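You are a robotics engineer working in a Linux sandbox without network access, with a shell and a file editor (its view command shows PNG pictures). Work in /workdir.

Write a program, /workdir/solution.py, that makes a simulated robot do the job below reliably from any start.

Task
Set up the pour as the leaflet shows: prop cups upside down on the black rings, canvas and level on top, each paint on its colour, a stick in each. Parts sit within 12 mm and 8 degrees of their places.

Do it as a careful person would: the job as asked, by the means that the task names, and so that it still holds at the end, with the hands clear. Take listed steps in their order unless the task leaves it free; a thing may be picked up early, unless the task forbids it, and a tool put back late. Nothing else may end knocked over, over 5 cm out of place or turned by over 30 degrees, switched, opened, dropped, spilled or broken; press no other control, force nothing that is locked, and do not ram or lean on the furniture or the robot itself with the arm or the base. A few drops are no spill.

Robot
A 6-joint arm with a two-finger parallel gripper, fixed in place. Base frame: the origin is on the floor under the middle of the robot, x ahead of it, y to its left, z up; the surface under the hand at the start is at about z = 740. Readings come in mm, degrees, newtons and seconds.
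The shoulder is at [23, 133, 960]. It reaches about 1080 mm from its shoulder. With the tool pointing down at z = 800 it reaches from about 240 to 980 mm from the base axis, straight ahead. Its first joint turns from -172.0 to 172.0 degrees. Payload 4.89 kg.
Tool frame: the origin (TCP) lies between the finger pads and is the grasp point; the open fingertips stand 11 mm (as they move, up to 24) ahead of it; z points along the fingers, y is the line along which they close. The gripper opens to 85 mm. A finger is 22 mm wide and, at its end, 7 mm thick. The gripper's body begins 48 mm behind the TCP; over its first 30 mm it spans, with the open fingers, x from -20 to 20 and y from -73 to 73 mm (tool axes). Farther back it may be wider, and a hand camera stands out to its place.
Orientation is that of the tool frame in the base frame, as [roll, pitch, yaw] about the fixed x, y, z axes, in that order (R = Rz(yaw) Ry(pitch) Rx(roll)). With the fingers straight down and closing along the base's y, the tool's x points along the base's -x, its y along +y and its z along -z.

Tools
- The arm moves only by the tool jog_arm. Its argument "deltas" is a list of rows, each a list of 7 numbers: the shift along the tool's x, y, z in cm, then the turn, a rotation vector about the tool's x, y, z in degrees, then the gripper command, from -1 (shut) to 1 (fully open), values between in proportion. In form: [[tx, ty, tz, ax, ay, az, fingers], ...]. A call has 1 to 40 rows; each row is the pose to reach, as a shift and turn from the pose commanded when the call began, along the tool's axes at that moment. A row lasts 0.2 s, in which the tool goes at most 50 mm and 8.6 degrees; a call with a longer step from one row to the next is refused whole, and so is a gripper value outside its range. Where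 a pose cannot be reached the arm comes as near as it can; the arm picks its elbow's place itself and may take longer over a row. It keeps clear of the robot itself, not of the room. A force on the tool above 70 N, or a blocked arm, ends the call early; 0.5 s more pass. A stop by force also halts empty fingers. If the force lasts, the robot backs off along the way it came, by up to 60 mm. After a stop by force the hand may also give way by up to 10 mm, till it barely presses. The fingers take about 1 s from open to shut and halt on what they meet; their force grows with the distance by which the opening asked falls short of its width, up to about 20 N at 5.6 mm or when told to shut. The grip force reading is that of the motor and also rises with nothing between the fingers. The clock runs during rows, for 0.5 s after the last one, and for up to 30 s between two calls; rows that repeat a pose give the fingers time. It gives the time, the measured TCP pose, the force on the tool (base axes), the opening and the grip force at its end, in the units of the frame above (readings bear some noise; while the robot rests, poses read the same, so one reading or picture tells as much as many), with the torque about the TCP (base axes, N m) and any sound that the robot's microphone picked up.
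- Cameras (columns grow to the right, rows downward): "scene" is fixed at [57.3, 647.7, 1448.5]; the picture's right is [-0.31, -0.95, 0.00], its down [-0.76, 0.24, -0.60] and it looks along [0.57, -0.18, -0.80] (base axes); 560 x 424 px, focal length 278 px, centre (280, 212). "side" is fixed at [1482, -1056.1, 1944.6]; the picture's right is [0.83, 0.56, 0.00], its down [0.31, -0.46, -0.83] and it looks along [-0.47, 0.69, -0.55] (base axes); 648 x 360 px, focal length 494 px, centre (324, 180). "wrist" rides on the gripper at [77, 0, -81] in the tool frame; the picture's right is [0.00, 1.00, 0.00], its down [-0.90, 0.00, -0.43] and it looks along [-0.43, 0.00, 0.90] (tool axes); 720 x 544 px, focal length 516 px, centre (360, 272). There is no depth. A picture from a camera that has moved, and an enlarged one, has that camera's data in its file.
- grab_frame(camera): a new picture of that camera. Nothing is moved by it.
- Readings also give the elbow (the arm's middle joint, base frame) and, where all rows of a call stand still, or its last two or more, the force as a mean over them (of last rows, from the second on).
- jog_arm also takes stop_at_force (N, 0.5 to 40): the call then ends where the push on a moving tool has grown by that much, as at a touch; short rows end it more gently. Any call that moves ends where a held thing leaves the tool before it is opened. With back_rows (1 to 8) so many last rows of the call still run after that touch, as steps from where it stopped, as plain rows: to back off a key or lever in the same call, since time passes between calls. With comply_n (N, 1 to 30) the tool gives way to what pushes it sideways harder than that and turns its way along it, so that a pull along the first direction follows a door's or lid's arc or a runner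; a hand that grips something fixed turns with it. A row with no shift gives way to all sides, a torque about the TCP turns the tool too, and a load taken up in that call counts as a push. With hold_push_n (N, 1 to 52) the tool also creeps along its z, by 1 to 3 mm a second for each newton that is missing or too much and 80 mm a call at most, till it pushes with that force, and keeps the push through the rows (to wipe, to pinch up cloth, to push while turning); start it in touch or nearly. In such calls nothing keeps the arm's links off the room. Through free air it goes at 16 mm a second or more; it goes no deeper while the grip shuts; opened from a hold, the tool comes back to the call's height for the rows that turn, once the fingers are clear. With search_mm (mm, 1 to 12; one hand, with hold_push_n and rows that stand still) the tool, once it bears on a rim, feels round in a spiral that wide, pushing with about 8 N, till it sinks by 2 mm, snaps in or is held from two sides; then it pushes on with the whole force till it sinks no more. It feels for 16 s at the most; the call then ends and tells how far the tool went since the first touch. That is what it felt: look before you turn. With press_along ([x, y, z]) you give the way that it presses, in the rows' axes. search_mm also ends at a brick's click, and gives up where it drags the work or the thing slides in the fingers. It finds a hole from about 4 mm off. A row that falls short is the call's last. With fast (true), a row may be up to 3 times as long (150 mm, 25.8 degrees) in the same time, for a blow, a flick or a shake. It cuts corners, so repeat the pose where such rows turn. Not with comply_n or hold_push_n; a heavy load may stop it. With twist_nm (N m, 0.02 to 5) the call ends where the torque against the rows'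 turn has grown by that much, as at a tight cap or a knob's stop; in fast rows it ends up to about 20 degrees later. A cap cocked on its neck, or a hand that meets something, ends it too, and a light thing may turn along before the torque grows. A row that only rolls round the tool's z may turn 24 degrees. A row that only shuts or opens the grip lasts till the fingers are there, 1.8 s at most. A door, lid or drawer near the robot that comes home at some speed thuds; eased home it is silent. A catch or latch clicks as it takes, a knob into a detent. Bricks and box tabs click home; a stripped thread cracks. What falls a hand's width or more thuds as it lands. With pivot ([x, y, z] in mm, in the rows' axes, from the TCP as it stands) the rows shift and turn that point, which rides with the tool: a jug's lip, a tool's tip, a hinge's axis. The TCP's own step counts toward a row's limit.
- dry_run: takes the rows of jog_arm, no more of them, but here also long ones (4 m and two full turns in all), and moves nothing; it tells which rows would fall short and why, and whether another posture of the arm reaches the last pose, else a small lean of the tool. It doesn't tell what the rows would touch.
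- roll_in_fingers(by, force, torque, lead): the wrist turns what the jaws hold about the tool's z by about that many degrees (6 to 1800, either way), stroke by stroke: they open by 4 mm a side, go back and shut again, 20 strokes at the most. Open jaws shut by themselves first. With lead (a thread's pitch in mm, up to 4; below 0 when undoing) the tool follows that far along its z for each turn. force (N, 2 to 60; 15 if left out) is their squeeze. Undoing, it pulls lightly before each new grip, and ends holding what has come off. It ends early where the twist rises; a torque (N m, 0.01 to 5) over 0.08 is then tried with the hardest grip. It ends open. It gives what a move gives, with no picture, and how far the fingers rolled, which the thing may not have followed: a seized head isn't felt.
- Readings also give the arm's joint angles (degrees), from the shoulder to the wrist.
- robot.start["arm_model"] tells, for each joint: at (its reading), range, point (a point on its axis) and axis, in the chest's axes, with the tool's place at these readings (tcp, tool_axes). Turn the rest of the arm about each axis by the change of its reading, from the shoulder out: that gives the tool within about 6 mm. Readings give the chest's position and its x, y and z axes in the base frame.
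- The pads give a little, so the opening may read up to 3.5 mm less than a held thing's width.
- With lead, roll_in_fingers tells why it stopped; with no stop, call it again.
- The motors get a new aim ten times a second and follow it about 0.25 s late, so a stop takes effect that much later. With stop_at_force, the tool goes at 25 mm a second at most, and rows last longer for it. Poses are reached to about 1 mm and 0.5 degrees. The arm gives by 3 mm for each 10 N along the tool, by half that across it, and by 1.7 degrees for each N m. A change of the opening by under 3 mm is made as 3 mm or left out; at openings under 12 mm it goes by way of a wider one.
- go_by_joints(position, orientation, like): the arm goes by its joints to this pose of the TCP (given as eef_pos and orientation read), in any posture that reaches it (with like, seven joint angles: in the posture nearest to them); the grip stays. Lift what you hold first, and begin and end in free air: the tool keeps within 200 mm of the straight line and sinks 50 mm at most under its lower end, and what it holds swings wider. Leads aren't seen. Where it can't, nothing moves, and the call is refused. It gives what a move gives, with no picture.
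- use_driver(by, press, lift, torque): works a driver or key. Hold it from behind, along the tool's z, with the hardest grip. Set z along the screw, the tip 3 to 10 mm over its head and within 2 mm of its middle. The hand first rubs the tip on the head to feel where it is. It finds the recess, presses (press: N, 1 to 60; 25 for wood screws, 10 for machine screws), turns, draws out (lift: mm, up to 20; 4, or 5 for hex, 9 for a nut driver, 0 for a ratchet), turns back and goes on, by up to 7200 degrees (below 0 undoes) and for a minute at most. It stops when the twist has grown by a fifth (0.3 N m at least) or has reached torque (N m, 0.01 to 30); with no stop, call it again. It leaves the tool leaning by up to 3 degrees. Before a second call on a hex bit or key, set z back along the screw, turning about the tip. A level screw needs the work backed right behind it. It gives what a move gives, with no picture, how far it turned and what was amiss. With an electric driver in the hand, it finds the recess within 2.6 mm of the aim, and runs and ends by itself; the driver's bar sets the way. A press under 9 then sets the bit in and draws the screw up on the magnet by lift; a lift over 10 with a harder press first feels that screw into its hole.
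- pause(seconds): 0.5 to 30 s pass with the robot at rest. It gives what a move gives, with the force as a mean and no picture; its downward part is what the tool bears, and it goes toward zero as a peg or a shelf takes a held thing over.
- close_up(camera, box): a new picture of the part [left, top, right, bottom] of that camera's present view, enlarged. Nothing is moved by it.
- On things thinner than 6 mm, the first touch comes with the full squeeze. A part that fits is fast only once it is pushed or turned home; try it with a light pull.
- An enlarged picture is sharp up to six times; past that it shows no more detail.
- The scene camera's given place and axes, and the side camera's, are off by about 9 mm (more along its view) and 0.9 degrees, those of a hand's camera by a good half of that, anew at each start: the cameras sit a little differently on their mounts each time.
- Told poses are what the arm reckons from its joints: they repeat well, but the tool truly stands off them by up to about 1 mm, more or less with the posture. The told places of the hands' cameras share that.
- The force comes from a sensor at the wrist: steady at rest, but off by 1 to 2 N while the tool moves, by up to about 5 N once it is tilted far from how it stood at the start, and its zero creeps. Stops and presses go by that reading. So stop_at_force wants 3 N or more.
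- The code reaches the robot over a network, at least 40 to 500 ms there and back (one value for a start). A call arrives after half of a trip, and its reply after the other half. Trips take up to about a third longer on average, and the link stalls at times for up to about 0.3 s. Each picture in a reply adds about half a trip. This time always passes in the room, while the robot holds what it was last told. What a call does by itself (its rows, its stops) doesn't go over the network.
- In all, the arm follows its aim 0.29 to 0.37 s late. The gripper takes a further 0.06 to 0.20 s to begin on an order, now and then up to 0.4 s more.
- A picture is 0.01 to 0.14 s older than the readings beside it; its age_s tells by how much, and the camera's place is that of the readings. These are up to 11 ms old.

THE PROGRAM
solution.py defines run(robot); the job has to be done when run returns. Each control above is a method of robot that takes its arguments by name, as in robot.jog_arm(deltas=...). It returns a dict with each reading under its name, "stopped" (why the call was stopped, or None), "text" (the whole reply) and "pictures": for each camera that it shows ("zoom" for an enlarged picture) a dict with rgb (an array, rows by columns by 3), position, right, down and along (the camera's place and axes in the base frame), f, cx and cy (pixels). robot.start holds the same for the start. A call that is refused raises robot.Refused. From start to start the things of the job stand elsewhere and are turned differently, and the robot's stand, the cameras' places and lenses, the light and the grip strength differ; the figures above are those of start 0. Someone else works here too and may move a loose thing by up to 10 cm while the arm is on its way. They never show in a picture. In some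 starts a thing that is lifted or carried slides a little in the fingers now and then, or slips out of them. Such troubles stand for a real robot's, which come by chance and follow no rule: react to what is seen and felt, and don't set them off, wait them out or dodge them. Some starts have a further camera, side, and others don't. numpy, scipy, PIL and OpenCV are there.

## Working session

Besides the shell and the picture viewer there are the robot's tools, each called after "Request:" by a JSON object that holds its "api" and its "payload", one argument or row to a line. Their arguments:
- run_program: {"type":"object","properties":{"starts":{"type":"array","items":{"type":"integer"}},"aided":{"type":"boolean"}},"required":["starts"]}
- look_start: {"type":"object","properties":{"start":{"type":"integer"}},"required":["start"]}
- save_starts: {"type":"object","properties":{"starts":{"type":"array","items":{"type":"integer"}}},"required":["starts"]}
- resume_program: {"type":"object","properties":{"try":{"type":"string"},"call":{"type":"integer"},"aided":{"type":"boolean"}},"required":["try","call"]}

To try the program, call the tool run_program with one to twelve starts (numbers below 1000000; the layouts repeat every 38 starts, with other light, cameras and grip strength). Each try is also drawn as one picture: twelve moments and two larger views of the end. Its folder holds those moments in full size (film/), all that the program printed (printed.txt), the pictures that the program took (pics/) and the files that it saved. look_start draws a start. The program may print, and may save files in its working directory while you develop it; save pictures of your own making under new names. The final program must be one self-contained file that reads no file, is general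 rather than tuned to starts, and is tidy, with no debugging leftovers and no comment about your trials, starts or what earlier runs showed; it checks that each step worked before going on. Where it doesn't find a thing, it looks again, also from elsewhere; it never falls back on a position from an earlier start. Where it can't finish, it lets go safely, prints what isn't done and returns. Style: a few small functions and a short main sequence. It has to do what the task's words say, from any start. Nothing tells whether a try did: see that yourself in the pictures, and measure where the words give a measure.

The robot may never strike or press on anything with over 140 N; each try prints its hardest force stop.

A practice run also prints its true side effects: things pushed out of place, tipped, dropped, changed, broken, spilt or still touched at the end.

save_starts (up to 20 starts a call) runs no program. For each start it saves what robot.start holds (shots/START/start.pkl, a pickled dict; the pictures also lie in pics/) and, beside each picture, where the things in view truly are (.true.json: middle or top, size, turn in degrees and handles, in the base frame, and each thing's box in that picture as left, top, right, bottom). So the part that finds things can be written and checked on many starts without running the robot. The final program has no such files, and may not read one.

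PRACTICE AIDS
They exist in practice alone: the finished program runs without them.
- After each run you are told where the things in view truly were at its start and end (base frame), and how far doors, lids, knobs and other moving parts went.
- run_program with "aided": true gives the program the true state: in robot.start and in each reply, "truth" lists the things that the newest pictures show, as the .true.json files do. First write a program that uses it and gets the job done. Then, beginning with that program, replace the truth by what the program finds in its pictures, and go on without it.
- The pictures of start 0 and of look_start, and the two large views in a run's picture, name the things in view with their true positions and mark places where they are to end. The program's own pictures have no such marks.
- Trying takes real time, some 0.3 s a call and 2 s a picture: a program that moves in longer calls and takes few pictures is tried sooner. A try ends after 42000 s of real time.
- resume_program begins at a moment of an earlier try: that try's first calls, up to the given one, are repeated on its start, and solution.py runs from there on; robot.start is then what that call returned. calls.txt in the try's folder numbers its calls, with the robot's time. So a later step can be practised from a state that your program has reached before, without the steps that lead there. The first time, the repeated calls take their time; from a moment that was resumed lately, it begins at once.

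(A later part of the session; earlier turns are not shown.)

Request:
{"api": "run_program", "payload": {
  "starts": [155,156,157,158,159,160,161,162,163,164,165,166]
}}

```text
start 155: the program ran to its end; ended at 730 s after 306 calls; force stops 0; side effects: none; picture: runs/038_start155/film.png
truly, at the start (base frame, mm): marked pouring tray middle [467.0, 388.0, 746.0], turned -50.0 degrees; empty prop cup middle [345.0, 661.0, 768.0], turned -64.0 degrees; empty prop cup middle [249.0, 764.0, 768.0], turned -64.0 degrees; empty prop cup middle [435.0, 695.0, 768.0], turned -36.0 degrees; empty prop cup middle [383.0, 774.0, 768.0], turned -31.0 degrees; oblong blank canvas middle [199.0, 593.0, 788.0], turned -53.0 degrees; pocket level middle [738.0, 384.0, 754.0], turned 114.0 degrees; pink banded cup middle [690.0, 64.0, 768.0], turned 175.0 degrees; short stir stick middle [763.0, 273.0, 803.0], turned -43.0 degrees; blue banded cup middle [799.0, 89.0, 768.0], turned 119.0 degrees; purple banded cup middle [694.0, 206.0, 768.0], turned -97.0 degrees; teal banded cup middle [602.0, 120.0, 768.0], turned -120.0 degrees; stick holder middle [806.0, 234.0, 758.0], turned -43.0 degrees
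truly, at the end (base frame, mm): marked pouring tray middle [467.0, 388.0, 746.0], turned -50.0 degrees; empty prop cup middle [316.0, 479.0, 772.0], turned -72.0 degrees; empty prop cup middle [403.0, 552.0, 772.0], turned -77.0 degrees; empty prop cup middle [423.0, 353.0, 772.0], turned -51.0 degrees; empty prop cup middle [510.0, 426.0, 772.0], turned -54.0 degrees; oblong blank canvas middle [415.0, 452.0, 809.0], turned -49.0 degrees; pocket level middle [413.0, 454.0, 831.0], turned 131.0 degrees; pink banded cup middle [562.0, 356.0, 772.0], turned -155.0 degrees; short stir stick middle [497.0, 302.0, 795.0], turned 41.0 degrees; blue banded cup middle [614.0, 296.0, 772.0], turned 104.0 degrees; short stir stick middle [549.0, 239.0, 795.0], turned 38.0 degrees; purple banded cup middle [483.0, 289.0, 772.0], turned -67.0 degrees; short stir stick middle [577.0, 367.0, 794.0], turned 41.0 degrees; teal banded cup middle [535.0, 229.0, 772.0], turned -142.0 degrees; short stir stick middle [629.0, 306.0, 795.0], turned 39.0 degrees
The pour is set up.

start 156: the program ran to its end; ended at 715 s after 325 calls; force stops 0; side effects: none; picture: runs/038_start156/film.png
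truly, at the start (base frame, mm): marked pouring tray middle [513.0, 402.0, 746.0], turned -47.0 degrees; empty prop cup middle [476.0, 692.0, 768.0], turned -36.0 degrees; empty prop cup middle [346.0, 686.0, 768.0], turned -21.0 degrees; empty prop cup middle [419.0, 753.0, 768.0], turned -66.0 degrees; empty prop cup middle [362.0, 867.0, 768.0], turned -80.0 degrees; oblong blank canvas middle [261.0, 567.0, 788.0], turned -46.0 degrees; pocket level middle [883.0, 326.0, 754.0], turned -44.0 degrees; pink banded cup middle [761.0, 177.0, 768.0], turned -98.0 degrees; short stir stick middle [812.0, 291.0, 803.0], turned -43.0 degrees; blue banded cup middle [776.0, 444.0, 768.0], turned -41.0 degrees; short stir stick middle [841.0, 264.0, 803.0], turned -43.0 degrees; purple banded cup middle [808.0, 14.0, 768.0], turned -52.0 degrees; short stir stick middle [868.0, 239.0, 803.0], turned 137.0 degrees; teal banded cup middle [941.0, 364.0, 768.0], turned 150.0 degrees; short stir stick middle [898.0, 212.0, 803.0], turned 137.0 degrees; canvas rest block middle [261.0, 567.0, 760.0], turned -46.0 degrees
truly, at the end (base frame, mm): marked pouring tray middle [513.0, 402.0, 746.0], turned -47.0 degrees; empty prop cup middle [439.0, 563.0, 772.0], turned -59.0 degrees; empty prop cup middle [356.0, 485.0, 772.0], turned 32.0 degrees; empty prop cup middle [471.0, 364.0, 772.0], turned -81.0 degrees; empty prop cup middle [553.0, 442.0, 772.0], turned -103.0 degrees; oblong blank canvas middle [458.0, 464.0, 809.0], turned -46.0 degrees; pocket level middle [454.0, 464.0, 831.0], turned -47.0 degrees; pink banded cup middle [609.0, 376.0, 772.0], turned -83.0 degrees; short stir stick middle [547.0, 315.0, 795.0], turned 43.0 degrees; blue banded cup middle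 [664.0, 317.0, 772.0], turned -71.0 degrees; short stir stick middle [603.0, 258.0, 794.0], turned 43.0 degrees; purple banded cup middle [533.0, 304.0, 772.0], turned -14.0 degrees; short stir stick middle [622.0, 388.0, 795.0], turned 44.0 degrees; teal banded cup middle [589.0, 246.0, 772.0], turned 127.0 degrees; short stir stick middle [678.0, 328.0, 795.0], turned 40.0 degrees
The pour is set up.

start 157: the program ran to its end; ended at 677 s after 313 calls; force stops 0; side effects: none; picture: runs/038_start157/film.png
truly, at the start (base frame, mm): marked pouring tray middle [430.0, 435.0, 746.0], turned -45.0 degrees; empty prop cup middle [439.0, 716.0, 768.0], turned -77.0 degrees; empty prop cup middle [270.0, 734.0, 768.0], turned -79.0 degrees; empty prop cup middle [359.0, 765.0, 768.0], turned -53.0 degrees; empty prop cup middle [386.0, 864.0, 768.0], turned -21.0 degrees; oblong blank canvas middle [189.0, 594.0, 788.0], turned -42.0 degrees; pocket level middle [617.0, 529.0, 754.0], turned 72.0 degrees; pink banded cup middle [670.0, 97.0, 768.0], turned 122.0 degrees; short stir stick middle [745.0, 261.0, 803.0], turned -39.0 degrees; blue banded cup middle [591.0, 160.0, 768.0], turned 164.0 degrees; short stir stick middle [776.0, 236.0, 803.0], turned -39.0 degrees; purple banded cup middle [698.0, 189.0, 768.0], turned -120.0 degrees; teal banded cup middle [775.0, 57.0, 768.0], turned 148.0 degrees; stick holder middle [790.0, 224.0, 758.0], turned -39.0 degrees
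truly, at the end (base frame, mm): marked pouring tray middle [430.0, 435.0, 746.0], turned -45.0 degrees; empty prop cup middle [353.0, 593.0, 772.0], turned -17.0 degrees; empty prop cup middle [272.0, 513.0, 772.0], turned -13.0 degrees; empty prop cup middle [390.0, 396.0, 772.0], turned -77.0 degrees; empty prop cup middle [470.0, 476.0, 772.0], turned -34.0 degrees; oblong blank canvas middle [372.0, 496.0, 809.0], turned -45.0 degrees; pocket level middle [370.0, 496.0, 831.0], turned 135.0 degrees; pink banded cup middle [528.0, 410.0, 772.0], turned 152.0 degrees; short stir stick middle [467.0, 349.0, 795.0], turned 45.0 degrees; blue banded cup middle [584.0, 354.0, 772.0], turned -34.0 degrees; short stir stick middle [529.0, 292.0, 794.0], turned 44.0 degrees; purple banded cup middle [454.0, 337.0, 772.0], turned -111.0 degrees; short stir stick middle [541.0, 423.0, 795.0], turned 46.0 degrees; teal banded cup middle [515.0, 281.0, 772.0], turned 129.0 degrees; short stir stick middle [598.0, 365.0, 795.0], turned 42.0 degrees
The pour is set up.

start 158: the program ran to its end; ended at 747 s after 308 calls; force stops 0; side effects: none; picture: runs/038_start158/film.png
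truly, at the start (base frame, mm): marked pouring tray middle [504.0, 372.0, 746.0], turned -41.0 degrees; empty prop cup middle [367.0, 627.0, 768.0], turned -49.0 degrees; empty prop cup middle [308.0, 681.0, 768.0], turned -47.0 degrees; empty prop cup middle [533.0, 696.0, 768.0], turned -17.0 degrees; empty prop cup middle [401.0, 820.0, 768.0], turned -66.0 degrees; oblong blank canvas middle [262.0, 530.0, 788.0], turned -37.0 degrees; pocket level middle [757.0, 454.0, 754.0], turned -21.0 degrees; pink banded cup middle [1006.0, 139.0, 768.0], turned 21.0 degrees; short stir stick middle [791.0, 239.0, 803.0], turned -44.0 degrees; blue banded cup middle [676.0, 132.0, 768.0], turned -151.0 degrees; short stir stick middle [820.0, 211.0, 803.0], turned -44.0 degrees; purple banded cup middle [732.0, 29.0, 768.0], turned -16.0 degrees; short stir stick middle [846.0, 185.0, 803.0], turned 136.0 degrees; teal banded cup middle [835.0, 315.0, 768.0], turned 178.0 degrees; short stir stick middle [875.0, 157.0, 803.0], turned 136.0 degrees; canvas rest block middle [262.0, 530.0, 760.0], turned -37.0 degrees
truly, at the end (base frame, mm): marked pouring tray middle [504.0, 372.0, 746.0], turned -41.0 degrees; empty prop cup middle [341.0, 440.0, 772.0], turned -169.0 degrees; empty prop cup middle [416.0, 526.0, 772.0], turned -77.0 degrees; empty prop cup middle [466.0, 331.0, 772.0], turned -32.0 degrees; empty prop cup middle [541.0, 417.0, 772.0], turned -95.0 degrees; oblong blank canvas middle [444.0, 429.0, 809.0], turned -40.0 degrees; pocket level middle [442.0, 428.0, 831.0], turned -41.0 degrees; pink banded cup middle [603.0, 356.0, 772.0], turned -1.0 degrees; short stir stick middle [546.0, 291.0, 795.0], turned 50.0 degrees; blue banded cup middle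 [663.0, 303.0, 772.0], turned -159.0 degrees; short stir stick middle [606.0, 238.0, 795.0], turned 53.0 degrees; purple banded cup middle [534.0, 277.0, 772.0], turned 6.0 degrees; short stir stick middle [613.0, 371.0, 795.0], turned 55.0 degrees; teal banded cup middle [595.0, 224.0, 772.0], turned 156.0 degrees; short stir stick middle [675.0, 316.0, 795.0], turned 47.0 degrees; stick holder middle [833.0, 199.0, 758.0], turned -44.0 degrees
The pour is set up.

start 159: the program ran to its end; ended at 658 s after 306 calls; force stops 0; side effects: none; picture: runs/038_start159/film.png
truly, at the start (base frame, mm): marked pouring tray middle [566.0, 506.0, 746.0], turned -47.0 degrees; empty prop cup middle [402.0, 716.0, 768.0], turned -57.0 degrees; empty prop cup middle [333.0, 781.0, 768.0], turned -48.0 degrees; empty prop cup middle [473.0, 820.0, 768.0], turned -18.0 degrees; empty prop cup middle [392.0, 891.0, 768.0], turned -35.0 degrees; oblong blank canvas middle [261.0, 658.0, 788.0], turned -35.0 degrees; pocket level middle [641.0, 661.0, 754.0], turned 128.0 degrees; pink banded cup middle [782.0, 124.0, 768.0], turned -1.0 degrees; blue banded cup middle [899.0, 90.0, 768.0], turned 14.0 degrees; purple banded cup middle [692.0, 222.0, 768.0], turned 120.0 degrees; teal banded cup middle [977.0, 370.0, 768.0], turned -49.0 degrees; short stir stick middle [932.0, 277.0, 803.0], turned 141.0 degrees
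truly, at the end (base frame, mm): marked pouring tray middle [566.0, 506.0, 746.0], turned -47.0 degrees; empty prop cup middle [410.0, 591.0, 772.0], turned -57.0 degrees; empty prop cup middle [493.0, 669.0, 772.0], turned -56.0 degrees; empty prop cup middle [523.0, 469.0, 772.0], turned -34.0 degrees; empty prop cup middle [606.0, 546.0, 772.0], turned -59.0 degrees; oblong blank canvas middle [510.0, 569.0, 809.0], turned -47.0 degrees; pocket level middle [506.0, 569.0, 831.0], turned 133.0 degrees; pink banded cup middle [661.0, 479.0, 772.0], turned 29.0 degrees; short stir stick middle [597.0, 422.0, 795.0], turned 43.0 degrees; blue banded cup middle [714.0, 419.0, 772.0], turned 5.0 degrees; short stir stick middle [652.0, 362.0, 795.0], turned 43.0 degrees; purple banded cup middle [584.0, 409.0, 772.0], turned 137.0 degrees; short stir stick middle [675.0, 491.0, 794.0], turned 44.0 degrees; teal banded cup middle [639.0, 350.0, 772.0], turned 71.0 degrees; short stir stick middle [727.0, 432.0, 794.0], turned 44.0 degrees
The pour is set up.

start 160: the program ran to its end; ended at 797 s after 328 calls; force stops 0; side effects: none; picture: runs/038_start160/film.png
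truly, at the start (base frame, mm): marked pouring tray middle [379.0, 405.0, 746.0], turned -49.0 degrees; empty prop cup middle [245.0, 689.0, 768.0], turned -63.0 degrees; empty prop cup middle [152.0, 770.0, 768.0], turned -48.0 degrees; empty prop cup middle [360.0, 738.0, 768.0], turned -43.0 degrees; empty prop cup middle [295.0, 816.0, 768.0], turned -75.0 degrees; oblong blank canvas middle [128.0, 575.0, 788.0], turned -68.0 degrees; pocket level middle [456.0, 650.0, 754.0], turned -22.0 degrees; pink banded cup middle [672.0, 243.0, 768.0], turned 108.0 degrees; blue banded cup middle [596.0, 131.0, 768.0], turned -1.0 degrees; purple banded cup middle [799.0, 268.0, 768.0], turned 26.0 degrees; short stir stick middle [724.0, 375.0, 803.0], turned 143.0 degrees; teal banded cup middle [790.0, 143.0, 768.0], turned 153.0 degrees; short stir stick middle [756.0, 350.0, 803.0], turned 143.0 degrees; canvas rest block middle [128.0, 575.0, 760.0], turned -68.0 degrees
truly, at the end (base frame, mm): marked pouring tray middle [379.0, 405.0, 746.0], turned -49.0 degrees; empty prop cup middle [227.0, 496.0, 772.0], turned -24.0 degrees; empty prop cup middle [312.0, 570.0, 772.0], turned 1.0 degrees; empty prop cup middle [334.0, 370.0, 772.0], turned -58.0 degrees; empty prop cup middle [421.0, 445.0, 772.0], turned -98.0 degrees; oblong blank canvas middle [327.0, 468.0, 809.0], turned -48.0 degrees; pocket level middle [323.0, 472.0, 831.0], turned 131.0 degrees; pink banded cup middle [474.0, 376.0, 772.0], turned 122.0 degrees; short stir stick middle [407.0, 320.0, 795.0], turned 42.0 degrees; blue banded cup middle [526.0, 314.0, 772.0], turned -24.0 degrees; short stir stick middle [461.0, 259.0, 795.0], turned 41.0 degrees; purple banded cup middle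 [394.0, 307.0, 772.0], turned 48.0 degrees; short stir stick middle [487.0, 388.0, 795.0], turned 42.0 degrees; teal banded cup middle [447.0, 247.0, 772.0], turned 146.0 degrees; short stir stick middle [539.0, 326.0, 795.0], turned 43.0 degrees
The pour is set up.

start 161: the program ran to its end; ended at 759 s after 326 calls; force stops 0; side effects: none; picture: runs/038_start161/film.png
truly, at the start (base frame, mm): marked pouring tray middle [530.0, 375.0, 746.0], turned -54.0 degrees; empty prop cup middle [357.0, 638.0, 768.0], turned -50.0 degrees; empty prop cup middle [317.0, 705.0, 768.0], turned -44.0 degrees; empty prop cup middle [526.0, 667.0, 768.0], turned -54.0 degrees; empty prop cup middle [404.0, 822.0, 768.0], turned -61.0 degrees; oblong blank canvas middle [246.0, 556.0, 788.0], turned -40.0 degrees; pocket level middle [834.0, 390.0, 754.0], turned 116.0 degrees; pink banded cup middle [767.0, 10.0, 768.0], turned 117.0 degrees; blue banded cup middle [676.0, 91.0, 768.0], turned -66.0 degrees; purple banded cup middle [941.0, 290.0, 768.0], turned 99.0 degrees; teal banded cup middle [842.0, 91.0, 768.0], turned 127.0 degrees
truly, at the end (base frame, mm): marked pouring tray middle [530.0, 375.0, 746.0], turned -54.0 degrees; empty prop cup middle [383.0, 478.0, 772.0], turned -50.0 degrees; empty prop cup middle [477.0, 545.0, 772.0], turned -59.0 degrees; empty prop cup middle [482.0, 344.0, 772.0], turned -67.0 degrees; empty prop cup middle [575.0, 411.0, 772.0], turned -84.0 degrees; oblong blank canvas middle [483.0, 443.0, 809.0], turned -54.0 degrees; pocket level middle [479.0, 445.0, 831.0], turned 126.0 degrees; pink banded cup middle [621.0, 337.0, 772.0], turned 147.0 degrees; short stir stick middle [552.0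, 288.0, 795.0], turned 36.0 degrees; blue banded cup middle [669.0, 272.0, 772.0], turned -87.0 degrees; short stir stick middle [599.0, 221.0, 795.0], turned 36.0 degrees; purple banded cup middle [538.0, 277.0, 772.0], turned 143.0 degrees; short stir stick middle [636.0, 347.0, 794.0], turned 35.0 degrees; teal banded cup middle [584.0, 211.0, 772.0], turned 119.0 degrees; short stir stick middle [683.0, 284.0, 795.0], turned 35.0 degrees
The pour is set up.

start 162: the program ran to its end; ended at 722 s after 314 calls; force stops 0; side effects: none; picture: runs/038_start162/film.png
truly, at the start (base frame, mm): marked pouring tray middle [478.0, 489.0, 746.0], turned -49.0 degrees; empty prop cup middle [353.0, 737.0, 768.0], turned -48.0 degrees; empty prop cup middle [261.0, 822.0, 768.0], turned -50.0 degrees; empty prop cup middle [520.0, 851.0, 768.0], turned -66.0 degrees; empty prop cup middle [386.0, 856.0, 768.0], turned -66.0 degrees; oblong blank canvas middle [217.0, 653.0, 788.0], turned -39.0 degrees; pocket level middle [752.0, 500.0, 754.0], turned 87.0 degrees; pink banded cup middle [682.0, 145.0, 768.0], turned 176.0 degrees; blue banded cup middle [611.0, 214.0, 768.0], turned 9.0 degrees; purple banded cup middle [921.0, 183.0, 768.0], turned -38.0 degrees; teal banded cup middle [791.0, 181.0, 768.0], turned 17.0 degrees
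truly, at the end (base frame, mm): marked pouring tray middle [478.0, 489.0, 746.0], turned -49.0 degrees; empty prop cup middle [325.0, 578.0, 772.0], turned -2.0 degrees; empty prop cup middle [411.0, 654.0, 772.0], turned -65.0 degrees; empty prop cup middle [520.0, 528.0, 772.0], turned -77.0 degrees; empty prop cup middle [434.0, 453.0, 772.0], turned -80.0 degrees; oblong blank canvas middle [424.0, 553.0, 809.0], turned -49.0 degrees; pocket level middle [422.0, 555.0, 831.0], turned 131.0 degrees; pink banded cup middle [572.0, 460.0, 772.0], turned -164.0 degrees; short stir stick middle [507.0, 403.0, 795.0], turned 45.0 degrees; blue banded cup middle [626.0, 399.0, 772.0], turned -25.0 degrees; short stir stick middle [562.0, 342.0, 795.0], turned 39.0 degrees; purple banded cup middle [495.0, 390.0, 772.0], turned -9.0 degrees; short stir stick middle [588.0, 469.0, 795.0], turned 39.0 degrees; teal banded cup middle [547.0, 331.0, 772.0], turned -4.0 degrees; short stir stick middle [639.0, 412.0, 795.0], turned 44.0 degrees
The pour is set up.

start 163: the program ran to its end; ended at 666 s after 306 calls; force stops 0; side effects: none; picture: runs/038_start163/film.png
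truly, at the start (base frame, mm): marked pouring tray middle [496.0, 520.0, 746.0], turned -43.0 degrees; empty prop cup middle [373.0, 781.0, 768.0], turned -36.0 degrees; empty prop cup middle [282.0, 873.0, 768.0], turned -33.0 degrees; empty prop cup middle [536.0, 788.0, 768.0], turned -64.0 degrees; empty prop cup middle [430.0, 866.0, 768.0], turned -75.0 degrees; oblong blank canvas middle [242.0, 699.0, 788.0], turned -38.0 degrees; pocket level middle [619.0, 708.0, 754.0], turned -171.0 degrees; pink banded cup middle [958.0, 401.0, 768.0], turned -39.0 degrees; short stir stick middle [763.0, 506.0, 803.0], turned -32.0 degrees; blue banded cup middle [859.0, 129.0, 768.0], turned 113.0 degrees; short stir stick middle [797.0, 485.0, 803.0], turned -32.0 degrees; purple banded cup middle [701.0, 194.0, 768.0], turned 91.0 degrees; short stir stick middle [829.0, 466.0, 803.0], turned 148.0 degrees; teal banded cup middle [765.0, 354.0, 768.0], turned 33.0 degrees; short stir stick middle [863.0, 444.0, 803.0], turned 148.0 degrees; stick holder middle [813.0, 475.0, 758.0], turned -32.0 degrees
truly, at the end (base frame, mm): marked pouring tray middle [496.0, 520.0, 746.0], turned -43.0 degrees; empty prop cup middle [335.0, 594.0, 772.0], turned -8.0 degrees; empty prop cup middle [412.0, 677.0, 772.0], turned -47.0 degrees; empty prop cup middle [456.0, 481.0, 772.0], turned -79.0 degrees; empty prop cup middle [533.0, 563.0, 772.0], turned -90.0 degrees; oblong blank canvas middle [436.0, 577.0, 809.0], turned -44.0 degrees; pocket level middle [432.0, 580.0, 831.0], turned -44.0 degrees; pink banded cup middle [593.0, 498.0, 772.0], turned -68.0 degrees; short stir stick middle [535.0, 438.0, 795.0], turned 45.0 degrees; blue banded cup middle [651.0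, 443.0, 772.0], turned 105.0 degrees; short stir stick middle [594.0, 381.0, 795.0], turned 44.0 degrees; purple banded cup middle [523.0, 424.0, 772.0], turned 115.0 degrees; short stir stick middle [606.0, 511.0, 795.0], turned 46.0 degrees; teal banded cup middle [581.0, 369.0, 772.0], turned 2.0 degrees; short stir stick middle [663.0, 456.0, 795.0], turned 47.0 degrees
The pour is set up.

start 164: the program ran to its end; ended at 818 s after 357 calls; force stops 0; side effects: none; picture: runs/038_start164/film.png
truly, at the start (base frame, mm): marked pouring tray middle [508.0, 417.0, 746.0], turned -42.0 degrees; empty prop cup middle [517.0, 700.0, 768.0], turned -35.0 degrees; empty prop cup middle [300.0, 778.0, 768.0], turned -61.0 degrees; empty prop cup middle [462.0, 792.0, 768.0], turned -13.0 degrees; empty prop cup middle [390.0, 733.0, 768.0], turned -23.0 degrees; oblong blank canvas middle [277.0, 571.0, 788.0], turned -47.0 degrees; pocket level middle [778.0, 454.0, 754.0], turned 11.0 degrees; pink banded cup middle [725.0, 135.0, 768.0], turned 1.0 degrees; blue banded cup middle [759.0, 240.0, 768.0], turned 160.0 degrees; short stir stick middle [839.0, 288.0, 803.0], turned -51.0 degrees; purple banded cup middle [941.0, 319.0, 768.0], turned 109.0 degrees; short stir stick middle [862.0, 259.0, 803.0], turned 129.0 degrees; teal banded cup middle [823.0, 173.0, 768.0], turned -17.0 degrees; short stir stick middle [887.0, 228.0, 803.0], turned 129.0 degrees
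truly, at the end (base frame, mm): marked pouring tray middle [508.0, 417.0, 746.0], turned -42.0 degrees; empty prop cup middle [467.0, 377.0, 772.0], turned -40.0 degrees; empty prop cup middle [421.0, 573.0, 772.0], turned -83.0 degrees; empty prop cup middle [544.0, 461.0, 772.0], turned -29.0 degrees; empty prop cup middle [345.0, 488.0, 772.0], turned 44.0 degrees; oblong blank canvas middle [448.0, 474.0, 809.0], turned -42.0 degrees; pocket level middle [445.0, 475.0, 831.0], turned -42.0 degrees; pink banded cup middle [606.0, 399.0, 772.0], turned 23.0 degrees; short stir stick middle [547.0, 336.0, 795.0], turned 50.0 degrees; blue banded cup middle [663.0, 345.0, 772.0], turned 146.0 degrees; short stir stick middle [606.0, 281.0, 795.0], turned 50.0 degrees; purple banded cup middle [536.0, 322.0, 772.0], turned 96.0 degrees; short stir stick middle [618.0, 412.0, 795.0], turned 46.0 degrees; teal banded cup middle [595.0, 267.0, 772.0], turned -82.0 degrees; short stir stick middle [675.0, 358.0, 795.0], turned 48.0 degrees
The pour is set up.

start 165: the program ran to its end; ended at 724 s after 310 calls; force stops 0; side effects: none; picture: runs/038_start165/film.png
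truly, at the start (base frame, mm): marked pouring tray middle [477.0, 470.0, 746.0], turned 146.0 degrees; empty prop cup middle [262.0, 681.0, 768.0], turned -52.0 degrees; empty prop cup middle [181.0, 751.0, 768.0], turned -39.0 degrees; empty prop cup middle [352.0, 758.0, 768.0], turned -33.0 degrees; empty prop cup middle [251.0, 820.0, 768.0], turned -21.0 degrees; oblong blank canvas middle [97.0, 618.0, 788.0], turned -34.0 degrees; pocket level middle [815.0, 306.0, 754.0], turned -106.0 degrees; pink banded cup middle [490.0, 134.0, 768.0], turned 108.0 degrees; short stir stick middle [694.0, 282.0, 803.0], turned -45.0 degrees; blue banded cup middle [776.0, 50.0, 768.0], turned -100.0 degrees; short stir stick middle [722.0, 254.0, 803.0], turned -45.0 degrees; purple banded cup middle [592.0, 190.0, 768.0], turned -43.0 degrees; short stir stick middle [748.0, 228.0, 803.0], turned 135.0 degrees; teal banded cup middle [899.0, 272.0, 768.0], turned 150.0 degrees; short stir stick middle [777.0, 199.0, 803.0], turned 135.0 degrees; stick holder middle [735.0, 241.0, 758.0], turned -45.0 degrees
truly, at the end (base frame, mm): marked pouring tray middle [477.0, 470.0, 746.0], turned 146.0 degrees; empty prop cup middle [449.0, 422.0, 772.0], turned -67.0 degrees; empty prop cup middle [512.0, 516.0, 772.0], turned -61.0 degrees; empty prop cup middle [587.0, 329.0, 772.0], turned -63.0 degrees; empty prop cup middle [650.0, 424.0, 772.0], turned -59.0 degrees; oblong blank canvas middle [550.0, 424.0, 809.0], turned -33.0 degrees; pocket level middle [551.0, 422.0, 831.0], turned 147.0 degrees; pink banded cup middle [379.0, 474.0, 772.0], turned 146.0 degrees; short stir stick middle [427.0, 545.0, 794.0], turned -122.0 degrees; blue banded cup middle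 [313.0, 517.0, 772.0], turned -2.0 degrees; short stir stick middle [361.0, 589.0, 794.0], turned -122.0 degrees; purple banded cup middle [437.0, 560.0, 772.0], turned -5.0 degrees; short stir stick middle [370.0, 458.0, 794.0], turned -124.0 degrees; teal banded cup middle [370.0, 605.0, 772.0], turned -129.0 degrees; short stir stick middle [304.0, 501.0, 794.0], turned -122.0 degrees; canvas rest block middle [97.0, 618.0, 760.0], turned -34.0 degrees
The pour is set up.

start 166: the program ran to its end; ended at 739 s after 311 calls; force stops 0; side effects: none; picture: runs/038_start166/film.png
truly, at the start (base frame, mm): marked pouring tray middle [432.0, 453.0, 746.0], turned 128.0 degrees; empty prop cup middle [303.0, 705.0, 768.0], turned -39.0 degrees; empty prop cup middle [242.0, 768.0, 768.0], turned -58.0 degrees; empty prop cup middle [445.0, 741.0, 768.0], turned -32.0 degrees; empty prop cup middle [348.0, 830.0, 768.0], turned -63.0 degrees; oblong blank canvas middle [188.0, 635.0, 788.0], turned -46.0 degrees; pocket level middle [784.0, 361.0, 754.0], turned -70.0 degrees; pink banded cup middle [680.0, 46.0, 768.0], turned -123.0 degrees; short stir stick middle [661.0, 297.0, 803.0], turned -47.0 degrees; blue banded cup middle [613.0, 218.0, 768.0], turned 20.0 degrees; short stir stick middle [689.0, 268.0, 803.0], turned -47.0 degrees; purple banded cup middle [763.0, 117.0, 768.0], turned 78.0 degrees; short stir stick middle [714.0, 241.0, 803.0], turned 133.0 degrees; teal banded cup middle [966.0, 266.0, 768.0], turned -33.0 degrees; short stir stick middle [741.0, 212.0, 803.0], turned 133.0 degrees; stick holder middle [701.0, 254.0, 758.0], turned -47.0 degrees
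truly, at the end (base frame, mm): marked pouring tray middle [432.0, 453.0, 746.0], turned 128.0 degrees; empty prop cup middle [388.0, 417.0, 772.0], turned -47.0 degrees; empty prop cup middle [477.0, 487.0, 772.0], turned -80.0 degrees; empty prop cup middle [490.0, 286.0, 772.0], turned -54.0 degrees; empty prop cup middle [580.0, 358.0, 772.0], turned -93.0 degrees; oblong blank canvas middle [487.0, 386.0, 809.0], turned -52.0 degrees; pocket level middle [484.0, 387.0, 831.0], turned -51.0 degrees; pink banded cup middle [338.0, 489.0, 772.0], turned -69.0 degrees; short stir stick middle [407.0, 543.0, 795.0], turned -140.0 degrees; blue banded cup middle [288.0, 553.0, 772.0], turned 82.0 degrees; short stir stick middle [356.0, 605.0, 795.0], turned -143.0 degrees; purple banded cup middle [421.0, 554.0, 772.0], turned 123.0 degrees; short stir stick middle [323.0, 479.0, 795.0], turned -143.0 degrees; teal banded cup middle [370.0, 616.0, 772.0], turned 33.0 degrees; short stir stick middle [274.0, 541.0, 795.0], turned -143.0 degrees; canvas rest block middle [188.0, 636.0, 760.0], turned -46.0 degrees
The pour is set up.
```

```bash
cd /workdir && python dev/sum.py 038; grep -h FINAL runs/038*/log.txt; grep -h 'take/grip' runs/038*/log.txt | grep pau | grep -o 'g[0-9.]*/[0-9.]*' | awk -F'[g/]' '$2>40 && $2<53 {k=($2<47)?"prop":"paint"; n[k]++; if($3<0.45) lo[k]++; else if ($3<0.8) mid[k]++} END{for(k in n) print k,n[k],"below .45:",lo[k]+0,"below .8:",mid[k]+0}'
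```

```text
038_start155 n 306 takes 21  |  
038_start156 n 325 takes 23  | 39 STOP put/move g45.6/1.6; 76 STOP put/travel g44.9/0.1; 83 prop cup d19.2 s0.57; 259 STOP add_stick/stand_stick g10.1/40.6; 313 STOP add_stick/stand_stick g10.1/41.2 
038_start157 n 313 takes 21  | 39 STOP put/move g46.0/1.5; 179 STOP put/travel g52.8/7.2; 211 paint cup TOPPLED d39.6 s0.64; 224 STOP put/move g46.0/2.9; 283 STOP add_stick/stand_stick g10.1/19.4 | low 108:pro.37 214:pai.36
038_start158 n 308 takes 21  | 39 STOP put/move g46.0/1.4; 242 STOP add_stick/stand_stick g9.9/31.8; 260 STOP add_stick/stand_stick g9.9/31.7 
038_start159 n 306 takes 21  | 240 STOP add_stick/stand_stick g10.0/32.1; 258 STOP add_stick/stand_stick g10.0/32.0; 294 STOP add_stick/stand_stick g10.0/31.7 
038_start160 n 328 takes 23  | 65 seek; 65 prop cup d98.3 s0.12; 262 STOP add_stick/stand_stick g9.9/43.6 | low 65:pro.12
038_start161 n 326 takes 23  | 30 prop cup d67.3 s0.55; 40 STOP put/travel g44.7/0.0; 47 prop cup d31.7 s0.13; 260 STOP add_stick/stand_stick g10.1/44.0; 296 STOP add_stick/stand_stick g10.1/44.0 | low 47:pro.13 50:pro.33
038_start162 n 314 takes 21  | 248 STOP add_stick/stand_stick g10.0/24.4; 266 STOP add_stick/stand_stick g10.0/24.7 
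038_start163 n 306 takes 21  |  
038_start164 n 357 takes 25  | 30 prop cup d76.7 s0.45; 166 STOP put/travel g47.6/9.9; 176 seek; 178 seek; 180 seek; 183 paint cup d18.3 s0.55; 212 STOP put/travel g48.6/0.0; 219 paint cup d33.6 s0.54; 327 STOP add_stick/stand_stick g10.1/32.3; 345 STOP add_stick/stand_stick g10.1/32.8 | low 114:pro.32
038_start165 n 310 takes 21  | 244 STOP add_stick/stand_stick g10.1/25.1; 262 STOP add_stick/stand_stick g10.1/24.4; 280 STOP add_stick/stand_stick g10.1/24.6; 298 STOP add_stick/stand_stick g10.1/25.3 
038_start166 n 311 takes 21  | 30 prop cup d60.8 s0.60; 245 STOP add_stick/stand_stick g9.9/25.5; 263 STOP add_stick/stand_stick g9.9/24.5 
  FINAL stirrers [0.80 0.69 0.60 0.73] off [1.2 1.1 1.4 1.2 2.6 1.1 1.1 0.8 1.0 0.2]
  FINAL stirrers [0.80 0.70 0.58 0.71] off [0.8 0.5 0.8 1.0 2.5 0.7 1.3 0.9 0.2 1.4]
  FINAL stirrers [0.80 0.67 0.60 0.72] off [1.8 2.4 1.8 1.2 1.4 0.7 1.5 5.6 2.0 1.7]
  FINAL stirrers [0.80 0.69 0.60 0.72] off [0.7 0.1 0.3 1.1 4.0 1.6 0.1 0.7 0.3 0.9]
  FINAL stirrers [0.71 0.55 0.50 0.57] off [0.9 0.8 0.6 0.5 1.9 2.1 0.7 0.7 0.4 2.1]
  FINAL stirrers [0.77 0.60 0.60 0.60] off [0.6 1.0 1.0 1.4 3.2 2.8 0.8 1.0 1.5 0.3]
  FINAL stirrers [0.80 0.66 0.59 0.69] off [2.0 0.9 1.0 1.6 3.8 1.4 1.8 1.2 1.2 0.5]
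  FINAL stirrers [0.80 0.72 0.65 0.75] off [1.3 0.9 0.9 0.9 2.3 0.9 1.3 0.2 1.1 1.0]
  FINAL stirrers [0.80 0.67 0.59 0.60] off [0.4 1.4 1.1 0.6 2.1 3.1 0.1 0.7 1.9 1.7]
  FINAL stirrers [0.80 0.71 0.60 0.73] off [0.5 1.7 1.3 0.6 2.4 0.5 0.4 0.9 0.8 2.0]
  FINAL stirrers [0.49 0.50 0.74 0.77] off [2.3 2.3 1.9 1.6 2.7 2.9 1.3 1.5 1.7 2.5]
  FINAL stirrers [0.44 0.50 0.76 0.79] off [1.6 0.7 1.2 1.0 3.3 1.1 1.2 0.7 1.5 2.2]
prop 114 below .45: 1 below .8: 4
paint 104 below .45: 0 below .8: 0
```

View /workdir/runs/038_start164/film.png

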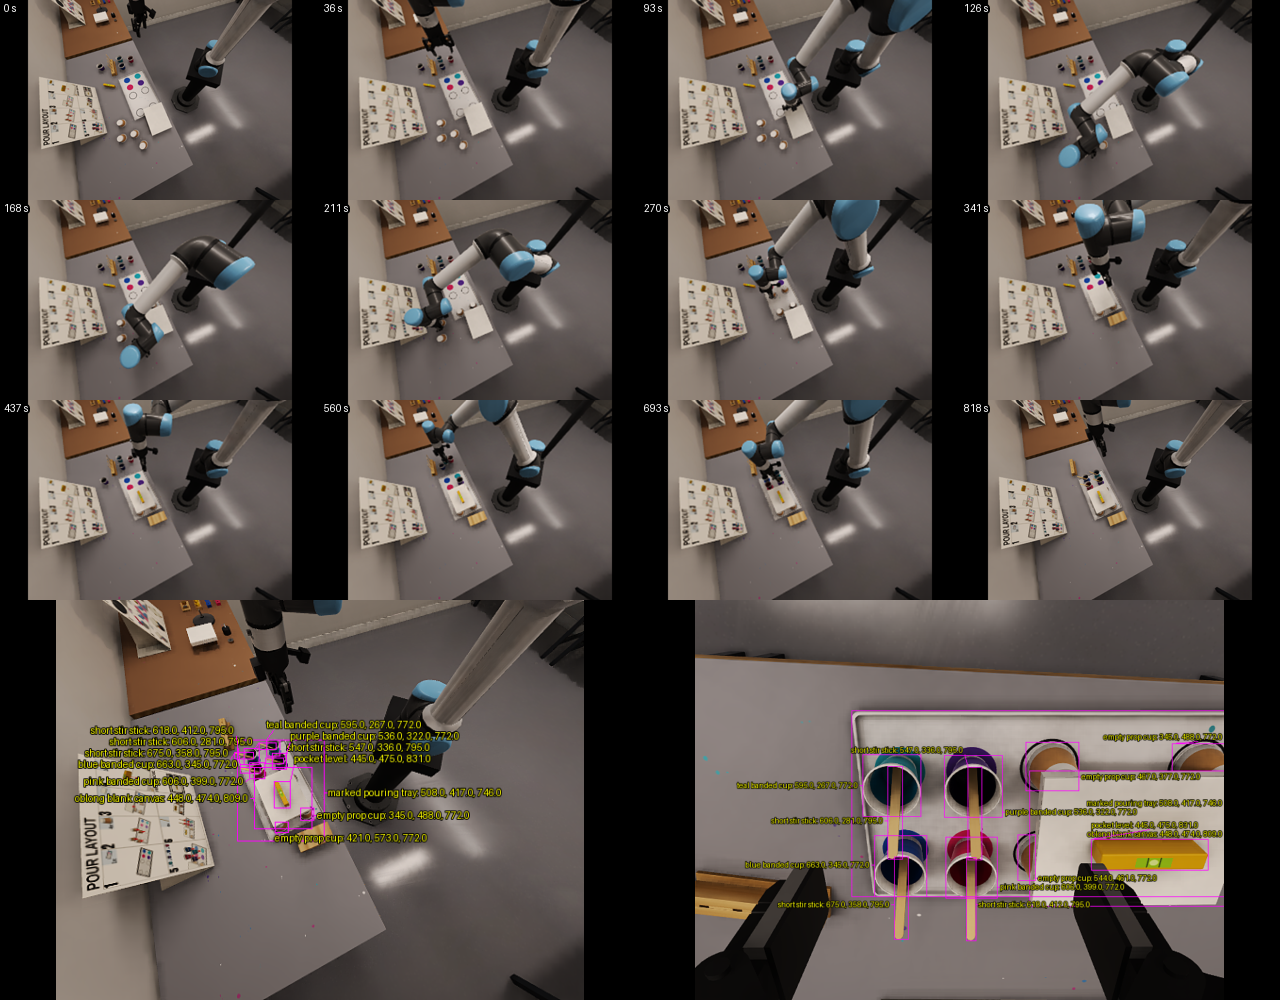

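```bash
cd /workdir && show(){ awk -v a=$2 -v b=$3 '/^[0-9]+ /{n=$1} n>=a&&n<=b' runs/038_start$1/log.txt | cut -c1-190; echo; }; show 156 70 84; show 157 173 181; show 157 199 226; show 161 33 48; show 164 160 184;  show 164 206 220
```

```text
70 t187 jog2 put/take/move [418 753 830] [-180 0 -121] F [-0.1 0.5 0.5] g68.9/0.0  
71 t190 jog7 put/take/move [419 753 779] [-180 0 -121] F [0.5 0.5 0.6] g68.9/0.1  
72 t196 jog25 put/take/grip [419 753 780] [-180 0 -121] F [0.5 0.6 1.3] g45.1/1.6  
73 t197 jog1 put/take/grip [419 753 780] [-180 0 -121] F [0.4 0.8 1.0] g45.6/2.1  
74 t198 pau0 put/take/grip [419 753 780] [-180 0 -121] F [0.4 0.6 1.1] g45.6/2.0  
75 t200 pau0 put/take/grip [419 753 780] [-180 0 -121] F [0.2 0.6 1.3] g45.1/1.9  
76 t205 jog26 put/travel [469 364 806] [180 -0 -137] F [0.1 0.2 0.1] g44.9/0.1 STOP:stopped in row 26: the held thing left the tool; the commanded pose is 
77 t207 jog1 put/let_go/grip [469 364 806] [180 -0 -137] F [0.2 0.5 0.3] g67.9/0.1  
78 t208 pau0 put/let_go/grip [469 364 806] [180 -0 -137] F [0.2 0.2 0.1] g67.9/0.1  
79 t209 pau0 put/let_go/grip [469 364 806] [180 -0 -137] F [0.4 0.2 0.2] g67.9/0.0  
80 t211 jog4 put/let_go/move [469 364 846] [180 -0 -137] F [0.1 0.4 0.0] g67.9/0.2  
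81 t213 jog5 put/hover/travel [469 364 831] [180 0 -137] F [-0.2 0.4 0.6] g67.9/0.1  
82 t214 jog2 put/hover/move [469 364 829] [180 0 -137] F [-0.3 0.0 0.3] g67.9/0.0  
83 PIC put/hover/look
    saw prop cup [481.0 378.8 744.0 58.4] d19.2 s0.57 JUMP
84 t217 jog6 put/hover/travel [481 379 831] [180 0 -137] F [-0.1 0.1 -0.2] g67.9/0.0  

173 t404 jog2 put/take/move [776 55 830] [180 0 -173] F [-0.5 0.0 0.2] g68.0/0.0  
174 t406 jog6 put/take/move [775 55 790] [180 0 -173] F [0.1 0.1 0.3] g68.0/0.1  
175 t414 jog25 put/take/grip [775 55 790] [-180 -0 -173] F [0.1 -0.4 2.6] g50.0/2.6  
176 t415 jog1 put/take/grip [775 55 790] [-180 -0 -173] F [0.1 -0.3 2.5] g50.0/3.1  
177 t416 pau0 put/take/grip [775 55 790] [-180 -0 -173] F [0.4 -0.8 2.7] g50.0/2.9  
178 t417 pau0 put/take/grip [775 55 790] [-180 -0 -173] F [-0.3 -0.6 2.5] g50.0/2.9  
179 t424 jog24 put/travel [510 280 816] [180 0 180] F [0.0 0.4 0.7] g52.8/7.2 STOP:stopped in row 24: the held thing left the tool; the commanded pose is 
180 t425 jog1 put/travel [511 281 817] [180 -0 180] F [-0.3 -0.3 1.4] g49.6/3.6  
181 t426 jog2 put/move [512 282 808] [180 -0 180] F [-0.3 -0.2 3.6] g49.6/2.8  

199 t462 jog24 put/travel [527 411 816] [180 0 -142] F [0.1 0.5 0.2] g49.6/2.5  
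200 t463 jog2 put/move [529 411 809] [180 0 -142] F [-0.2 0.3 0.4] g49.6/2.9  
201 t467 jog12 put/move [529 411 794] [180 0 -142] F [0.0 0.2 0.8] g49.6/2.8 STOP:stopped in row 12: the force on the tool changed by as much as was ask row's line 
202 t468 jog1 put/let_go/grip [529 411 794] [180 0 -142] F [0.2 0.4 0.5] g68.0/0.0  
203 t469 pau0 put/let_go/grip [529 411 794] [180 0 -142] F [0.4 0.3 0.4] g68.0/0.0  
204 t470 pau0 put/let_go/grip [529 411 794] [180 0 -142] F [0.0 0.0 0.7] g68.0/0.1  
205 t472 jog4 put/let_go/move [529 411 834] [180 0 -142] F [-0.3 0.8 -0.1] g68.0/0.1  
206 t474 jog5 put/hover/travel [529 411 834] [180 0 -142] F [0.0 0.5 0.1] g68.0/0.0  
207 t475 jog2 put/hover/move [528 412 834] [180 0 -142] F [0.3 0.3 0.5] g68.0/0.0  
208 PIC put/hover/look
    saw paint cup [529.3 410.2 744.0 314.9] d1.6 s0.51 
209 t480 jog19 put/hover/travel [591 158 830] [-180 -0 -165] F [-0.2 0.3 -0.1] g68.0/0.1  
210 t481 jog2 put/hover/move [592 159 830] [-180 -0 -165] F [-0.4 -0.2 -0.3] g68.0/0.1  
211 PIC put/hover/look
    saw paint cup TOPPLED [561.4 133.4 740.0 214.4] d39.6 s0.64 JUMP
212 t486 jog10 put/hover/travel [557 131 830] [180 16 -146] F [0.2 0.1 0.3] g68.0/0.0  
213 t487 jog2 put/hover/move [558 130 830] [180 16 -146] F [-0.2 0.1 -0.4] g68.0/0.0  
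214 PIC put/hover/look
    saw paint cup TOPPLED [561.4 134.0 740.0 215.0] d0.6 s0.36 
215 t489 jog4 put/take/move [557 131 830] [-180 32 -145] F [0.3 -0.5 -0.2] g68.0/0.0  
216 t492 jog7 put/take/move [557 132 773] [-180 32 -145] F [-0.5 -0.2 0.7] g68.0/0.1  
217 t500 jog25 put/take/grip [557 131 773] [180 32 -145] F [-1.1 -0.6 2.1] g42.8/13.3  
218 t500 jog1 put/take/grip [557 131 772] [180 32 -145] F [-0.3 -0.6 0.8] g48.1/4.8 STOP:stopped in row 1: the held thing left the tool; the commanded pose is  
219 t501 pau0 put/take/grip [557 131 772] [180 32 -145] F [-0.5 -0.4 1.2] g46.0/2.8  
220 t502 pau0 put/take/grip [557 131 772] [180 32 -145] F [-0.6 -0.8 1.3] g46.0/2.2  
221 t504 pau0 put/take/grip [557 131 772] [180 32 -145] F [-0.1 -0.7 1.4] g46.0/2.5  
222 t509 jog24 put/travel [592 355 806] [180 -49 -180] F [0.6 0.4 1.4] g46.0/3.3  
223 t510 jog3 put/move [593 354 788] [180 -49 -180] F [0.6 1.1 1.7] g46.0/2.8  
224 t513 jog11 put/move [592 354 776] [180 -49 -180] F [1.7 0.4 4.2] g46.0/2.9 STOP:stopped in row 10: the held thing left the tool; the commanded pose is 
225 t514 jog2 put/move [592 355 774] [180 -49 -180] F [0.7 0.0 2.7] g45.6/1.9  
226 t515 jog1 put/let_go/grip [592 355 774] [180 -49 -180] F [0.7 0.8 1.6] g68.4/0.0  

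33 PIC put/hover/look
    saw prop cup [409.7 596.7 740.0 0.0] d0.0 s0.57 
34 t116 jog2 put/take/move [410 597 830] [180 0 -121] F [-1.1 -0.2 0.2] g68.5/0.0  
35 t119 jog7 put/take/move [409 596 779] [180 0 -121] F [-0.6 -0.1 0.0] g68.5/0.0  
36 t126 jog25 put/take/grip [410 596 779] [180 -0 -121] F [-0.5 -0.4 0.4] g45.1/1.7  
37 t127 jog1 put/take/grip [410 596 779] [180 -0 -121] F [-0.7 0.0 0.2] g45.6/1.5  
38 t128 pau0 put/take/grip [410 596 779] [180 -0 -121] F [-0.5 -0.4 0.1] g45.6/1.8  
39 t130 pau0 put/take/grip [410 596 779] [180 -0 -121] F [-0.7 -0.2 0.0] g45.6/1.5  
40 t132 jog11 put/travel [400 492 805] [-180 0 -127] F [-0.3 0.1 -0.2] g44.7/0.0 STOP:stopped in row 9: the held thing left the tool; the commanded pose is  
41 t134 jog1 put/let_go/grip [400 492 805] [-180 0 -127] F [-0.6 -0.1 -0.4] g68.0/0.1  
42 t135 pau0 put/let_go/grip [400 492 805] [-180 0 -127] F [-0.6 0.5 -0.5] g68.0/0.1  
43 t136 pau0 put/let_go/grip [400 492 805] [-180 0 -127] F [-0.3 -0.2 -0.2] g68.0/0.1  
44 t138 jog4 put/let_go/move [400 492 845] [-180 0 -127] F [-0.6 0.2 0.0] g68.0/0.0  
45 t140 jog5 put/hover/travel [400 493 831] [180 0 -129] F [-0.2 -0.2 0.1] g68.0/0.1  
46 t142 jog2 put/hover/move [400 492 830] [180 0 -129] F [0.2 -0.2 0.3] g68.0/0.0  
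47 PIC put/hover/look
    saw prop cup [416.6 519.5 744.0 309.0] d31.7 s0.13 JUMP
48 t145 jog6 put/hover/travel [417 520 831] [180 0 -129] F [-0.5 -0.4 0.0] g68.0/0.1  

160 t397 jog2 put/take/move [940 319 830] [180 8 175] F [0.5 0.8 -0.5] g67.9/0.1  
161 t400 jog6 put/take/move [939 318 790] [180 8 175] F [0.9 0.5 0.1] g67.9/0.1  
162 t412 jog25 put/take/grip [939 318 791] [180 8 175] F [1.2 0.8 2.5] g49.3/4.4  
163 t413 jog1 put/take/grip [939 318 791] [180 8 175] F [1.2 0.7 2.5] g49.7/4.0  
164 t414 pau0 put/take/grip [939 318 791] [180 8 175] F [0.8 0.7 3.0] g49.7/4.1  
165 t415 pau0 put/take/grip [939 318 791] [180 8 175] F [0.7 0.5 2.9] g49.7/3.8  
166 t418 jog27 put/travel [812 440 805] [-180 8 -174] F [1.3 0.6 0.4] g47.6/9.9 STOP:stopped in row 12: the held thing left the tool; the commanded pose is 
167 t422 jog16 put/travel [535 320 817] [180 8 -110] F [0.8 0.4 -0.3] g48.3/0.0  
168 t424 jog1 put/let_go/grip [535 320 817] [180 8 -110] F [0.9 0.4 -0.2] g68.2/0.1  
169 t425 pau0 put/let_go/grip [535 320 817] [180 8 -110] F [0.7 0.5 -0.4] g68.2/0.1  
170 t426 pau0 put/let_go/grip [535 320 817] [180 8 -110] F [0.6 0.4 -0.3] g68.2/0.1  
171 t428 jog4 put/let_go/move [535 320 857] [180 8 -110] F [0.2 0.5 -0.7] g68.2/0.2  
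172 t432 jog12 put/hover/travel [535 320 834] [180 0 -140] F [0.3 0.8 -0.4] g68.2/0.1  
173 t433 jog2 put/hover/move [535 320 834] [180 0 -140] F [0.3 0.8 -0.2] g68.2/0.1  
174 PIC put/hover/look
175 t437 jog8 put/hover/seek/inspect/travel [479 287 960] [-180 0 -150] F [0.4 0.6 -0.8] g85.0/0.0  
176 PIC put/hover/seek/inspect/look
177 t446 jog15 put/hover/seek/inspect/travel [511 229 1023] [180 0 -104] F [0.3 0.8 -0.8] g85.0/0.1  
178 PIC put/hover/seek/inspect/look
    saw level [444.5 475.6 817.0 316.6] d1.5 s0.42 
179 t458 jog26 put/hover/seek/inspect/travel [444 343 1022] [-179 0 166] F [0.4 -0.1 -0.7] g85.0/0.0  
180 PIC put/hover/seek/inspect/look
    saw paint cup [723.8 135.1 740.0 0.0] d1.0 s0.56 
    saw paint cup [757.8 239.6 740.0 0.0] d0.5 s0.60 
    saw level [445.1 474.5 817.0 316.8] d1.2 s0.61 
181 t470 jog26 put/hover/travel [821 417 830] [180 0 -155] F [0.3 0.2 -0.3] g68.2/0.1  
182 t471 jog2 put/hover/move [822 418 831] [180 0 -155] F [0.2 0.2 -0.4] g68.2/0.1  
183 PIC put/hover/look
    saw paint cup [824.0 435.6 740.0 101.9] d18.3 s0.55 JUMP
184 t474 jog6 put/hover/travel [824 436 830] [180 0 -154] F [0.5 0.2 -0.6] g68.2/0.0  

206 t518 jog2 put/take/move [823 173 830] [-180 0 -162] F [-0.1 0.3 -0.6] g67.9/0.1  
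207 t520 jog6 put/take/move [823 173 790] [-180 0 -162] F [0.5 0.5 -0.1] g67.9/0.2  
208 t527 jog25 put/take/grip [824 173 791] [-180 0 -162] F [0.3 0.7 2.8] g49.3/3.8  
209 t528 jog1 put/take/grip [824 173 791] [-180 0 -162] F [0.2 0.6 2.6] g49.3/3.8  
210 t529 pau0 put/take/grip [824 173 791] [-180 0 -162] F [0.2 0.7 2.6] g49.3/4.0  
211 t530 pau0 put/take/grip [824 173 791] [-180 0 -162] F [0.1 0.7 2.4] g49.3/4.7  
212 t533 jog18 put/travel [734 183 860] [180 0 -164] F [0.6 0.6 -0.5] g48.6/0.0 STOP:stopped in row 8: the held thing left the tool; the commanded pose is  
213 t534 jog1 put/let_go/grip [735 183 860] [180 0 -164] F [0.7 0.4 -0.4] g68.2/0.2  
214 t536 pau0 put/let_go/grip [735 183 860] [180 0 -164] F [0.8 0.6 -0.4] g68.2/0.0  
215 t537 pau0 put/let_go/grip [735 183 860] [180 0 -164] F [0.7 0.6 -0.3] g68.2/0.1  
216 t538 jog4 put/let_go/move [734 182 900] [180 0 -164] F [0.5 0.5 -0.8] g68.9/0.0  
217 t543 jog17 put/hover/travel [734 183 830] [180 -0 -110] F [0.2 0.6 -0.1] g68.2/0.0  
218 t544 jog2 put/hover/move [734 182 830] [180 -0 -110] F [0.4 0.4 0.1] g68.9/0.0  
219 PIC put/hover/look
    saw paint cup [724.3 134.6 740.0 0.0] d0.7 s0.62 
    saw paint cup [758.9 239.9 740.0 0.0] d0.4 s0.59 
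    saw paint cup [765.9 170.6 740.0 377.6] d33.6 s0.54 JUMP
220 t547 jog6 put/hover/travel [766 171 830] [-180 0 -117] F [0.2 0.7 -0.2] g68.9/0.0  
```

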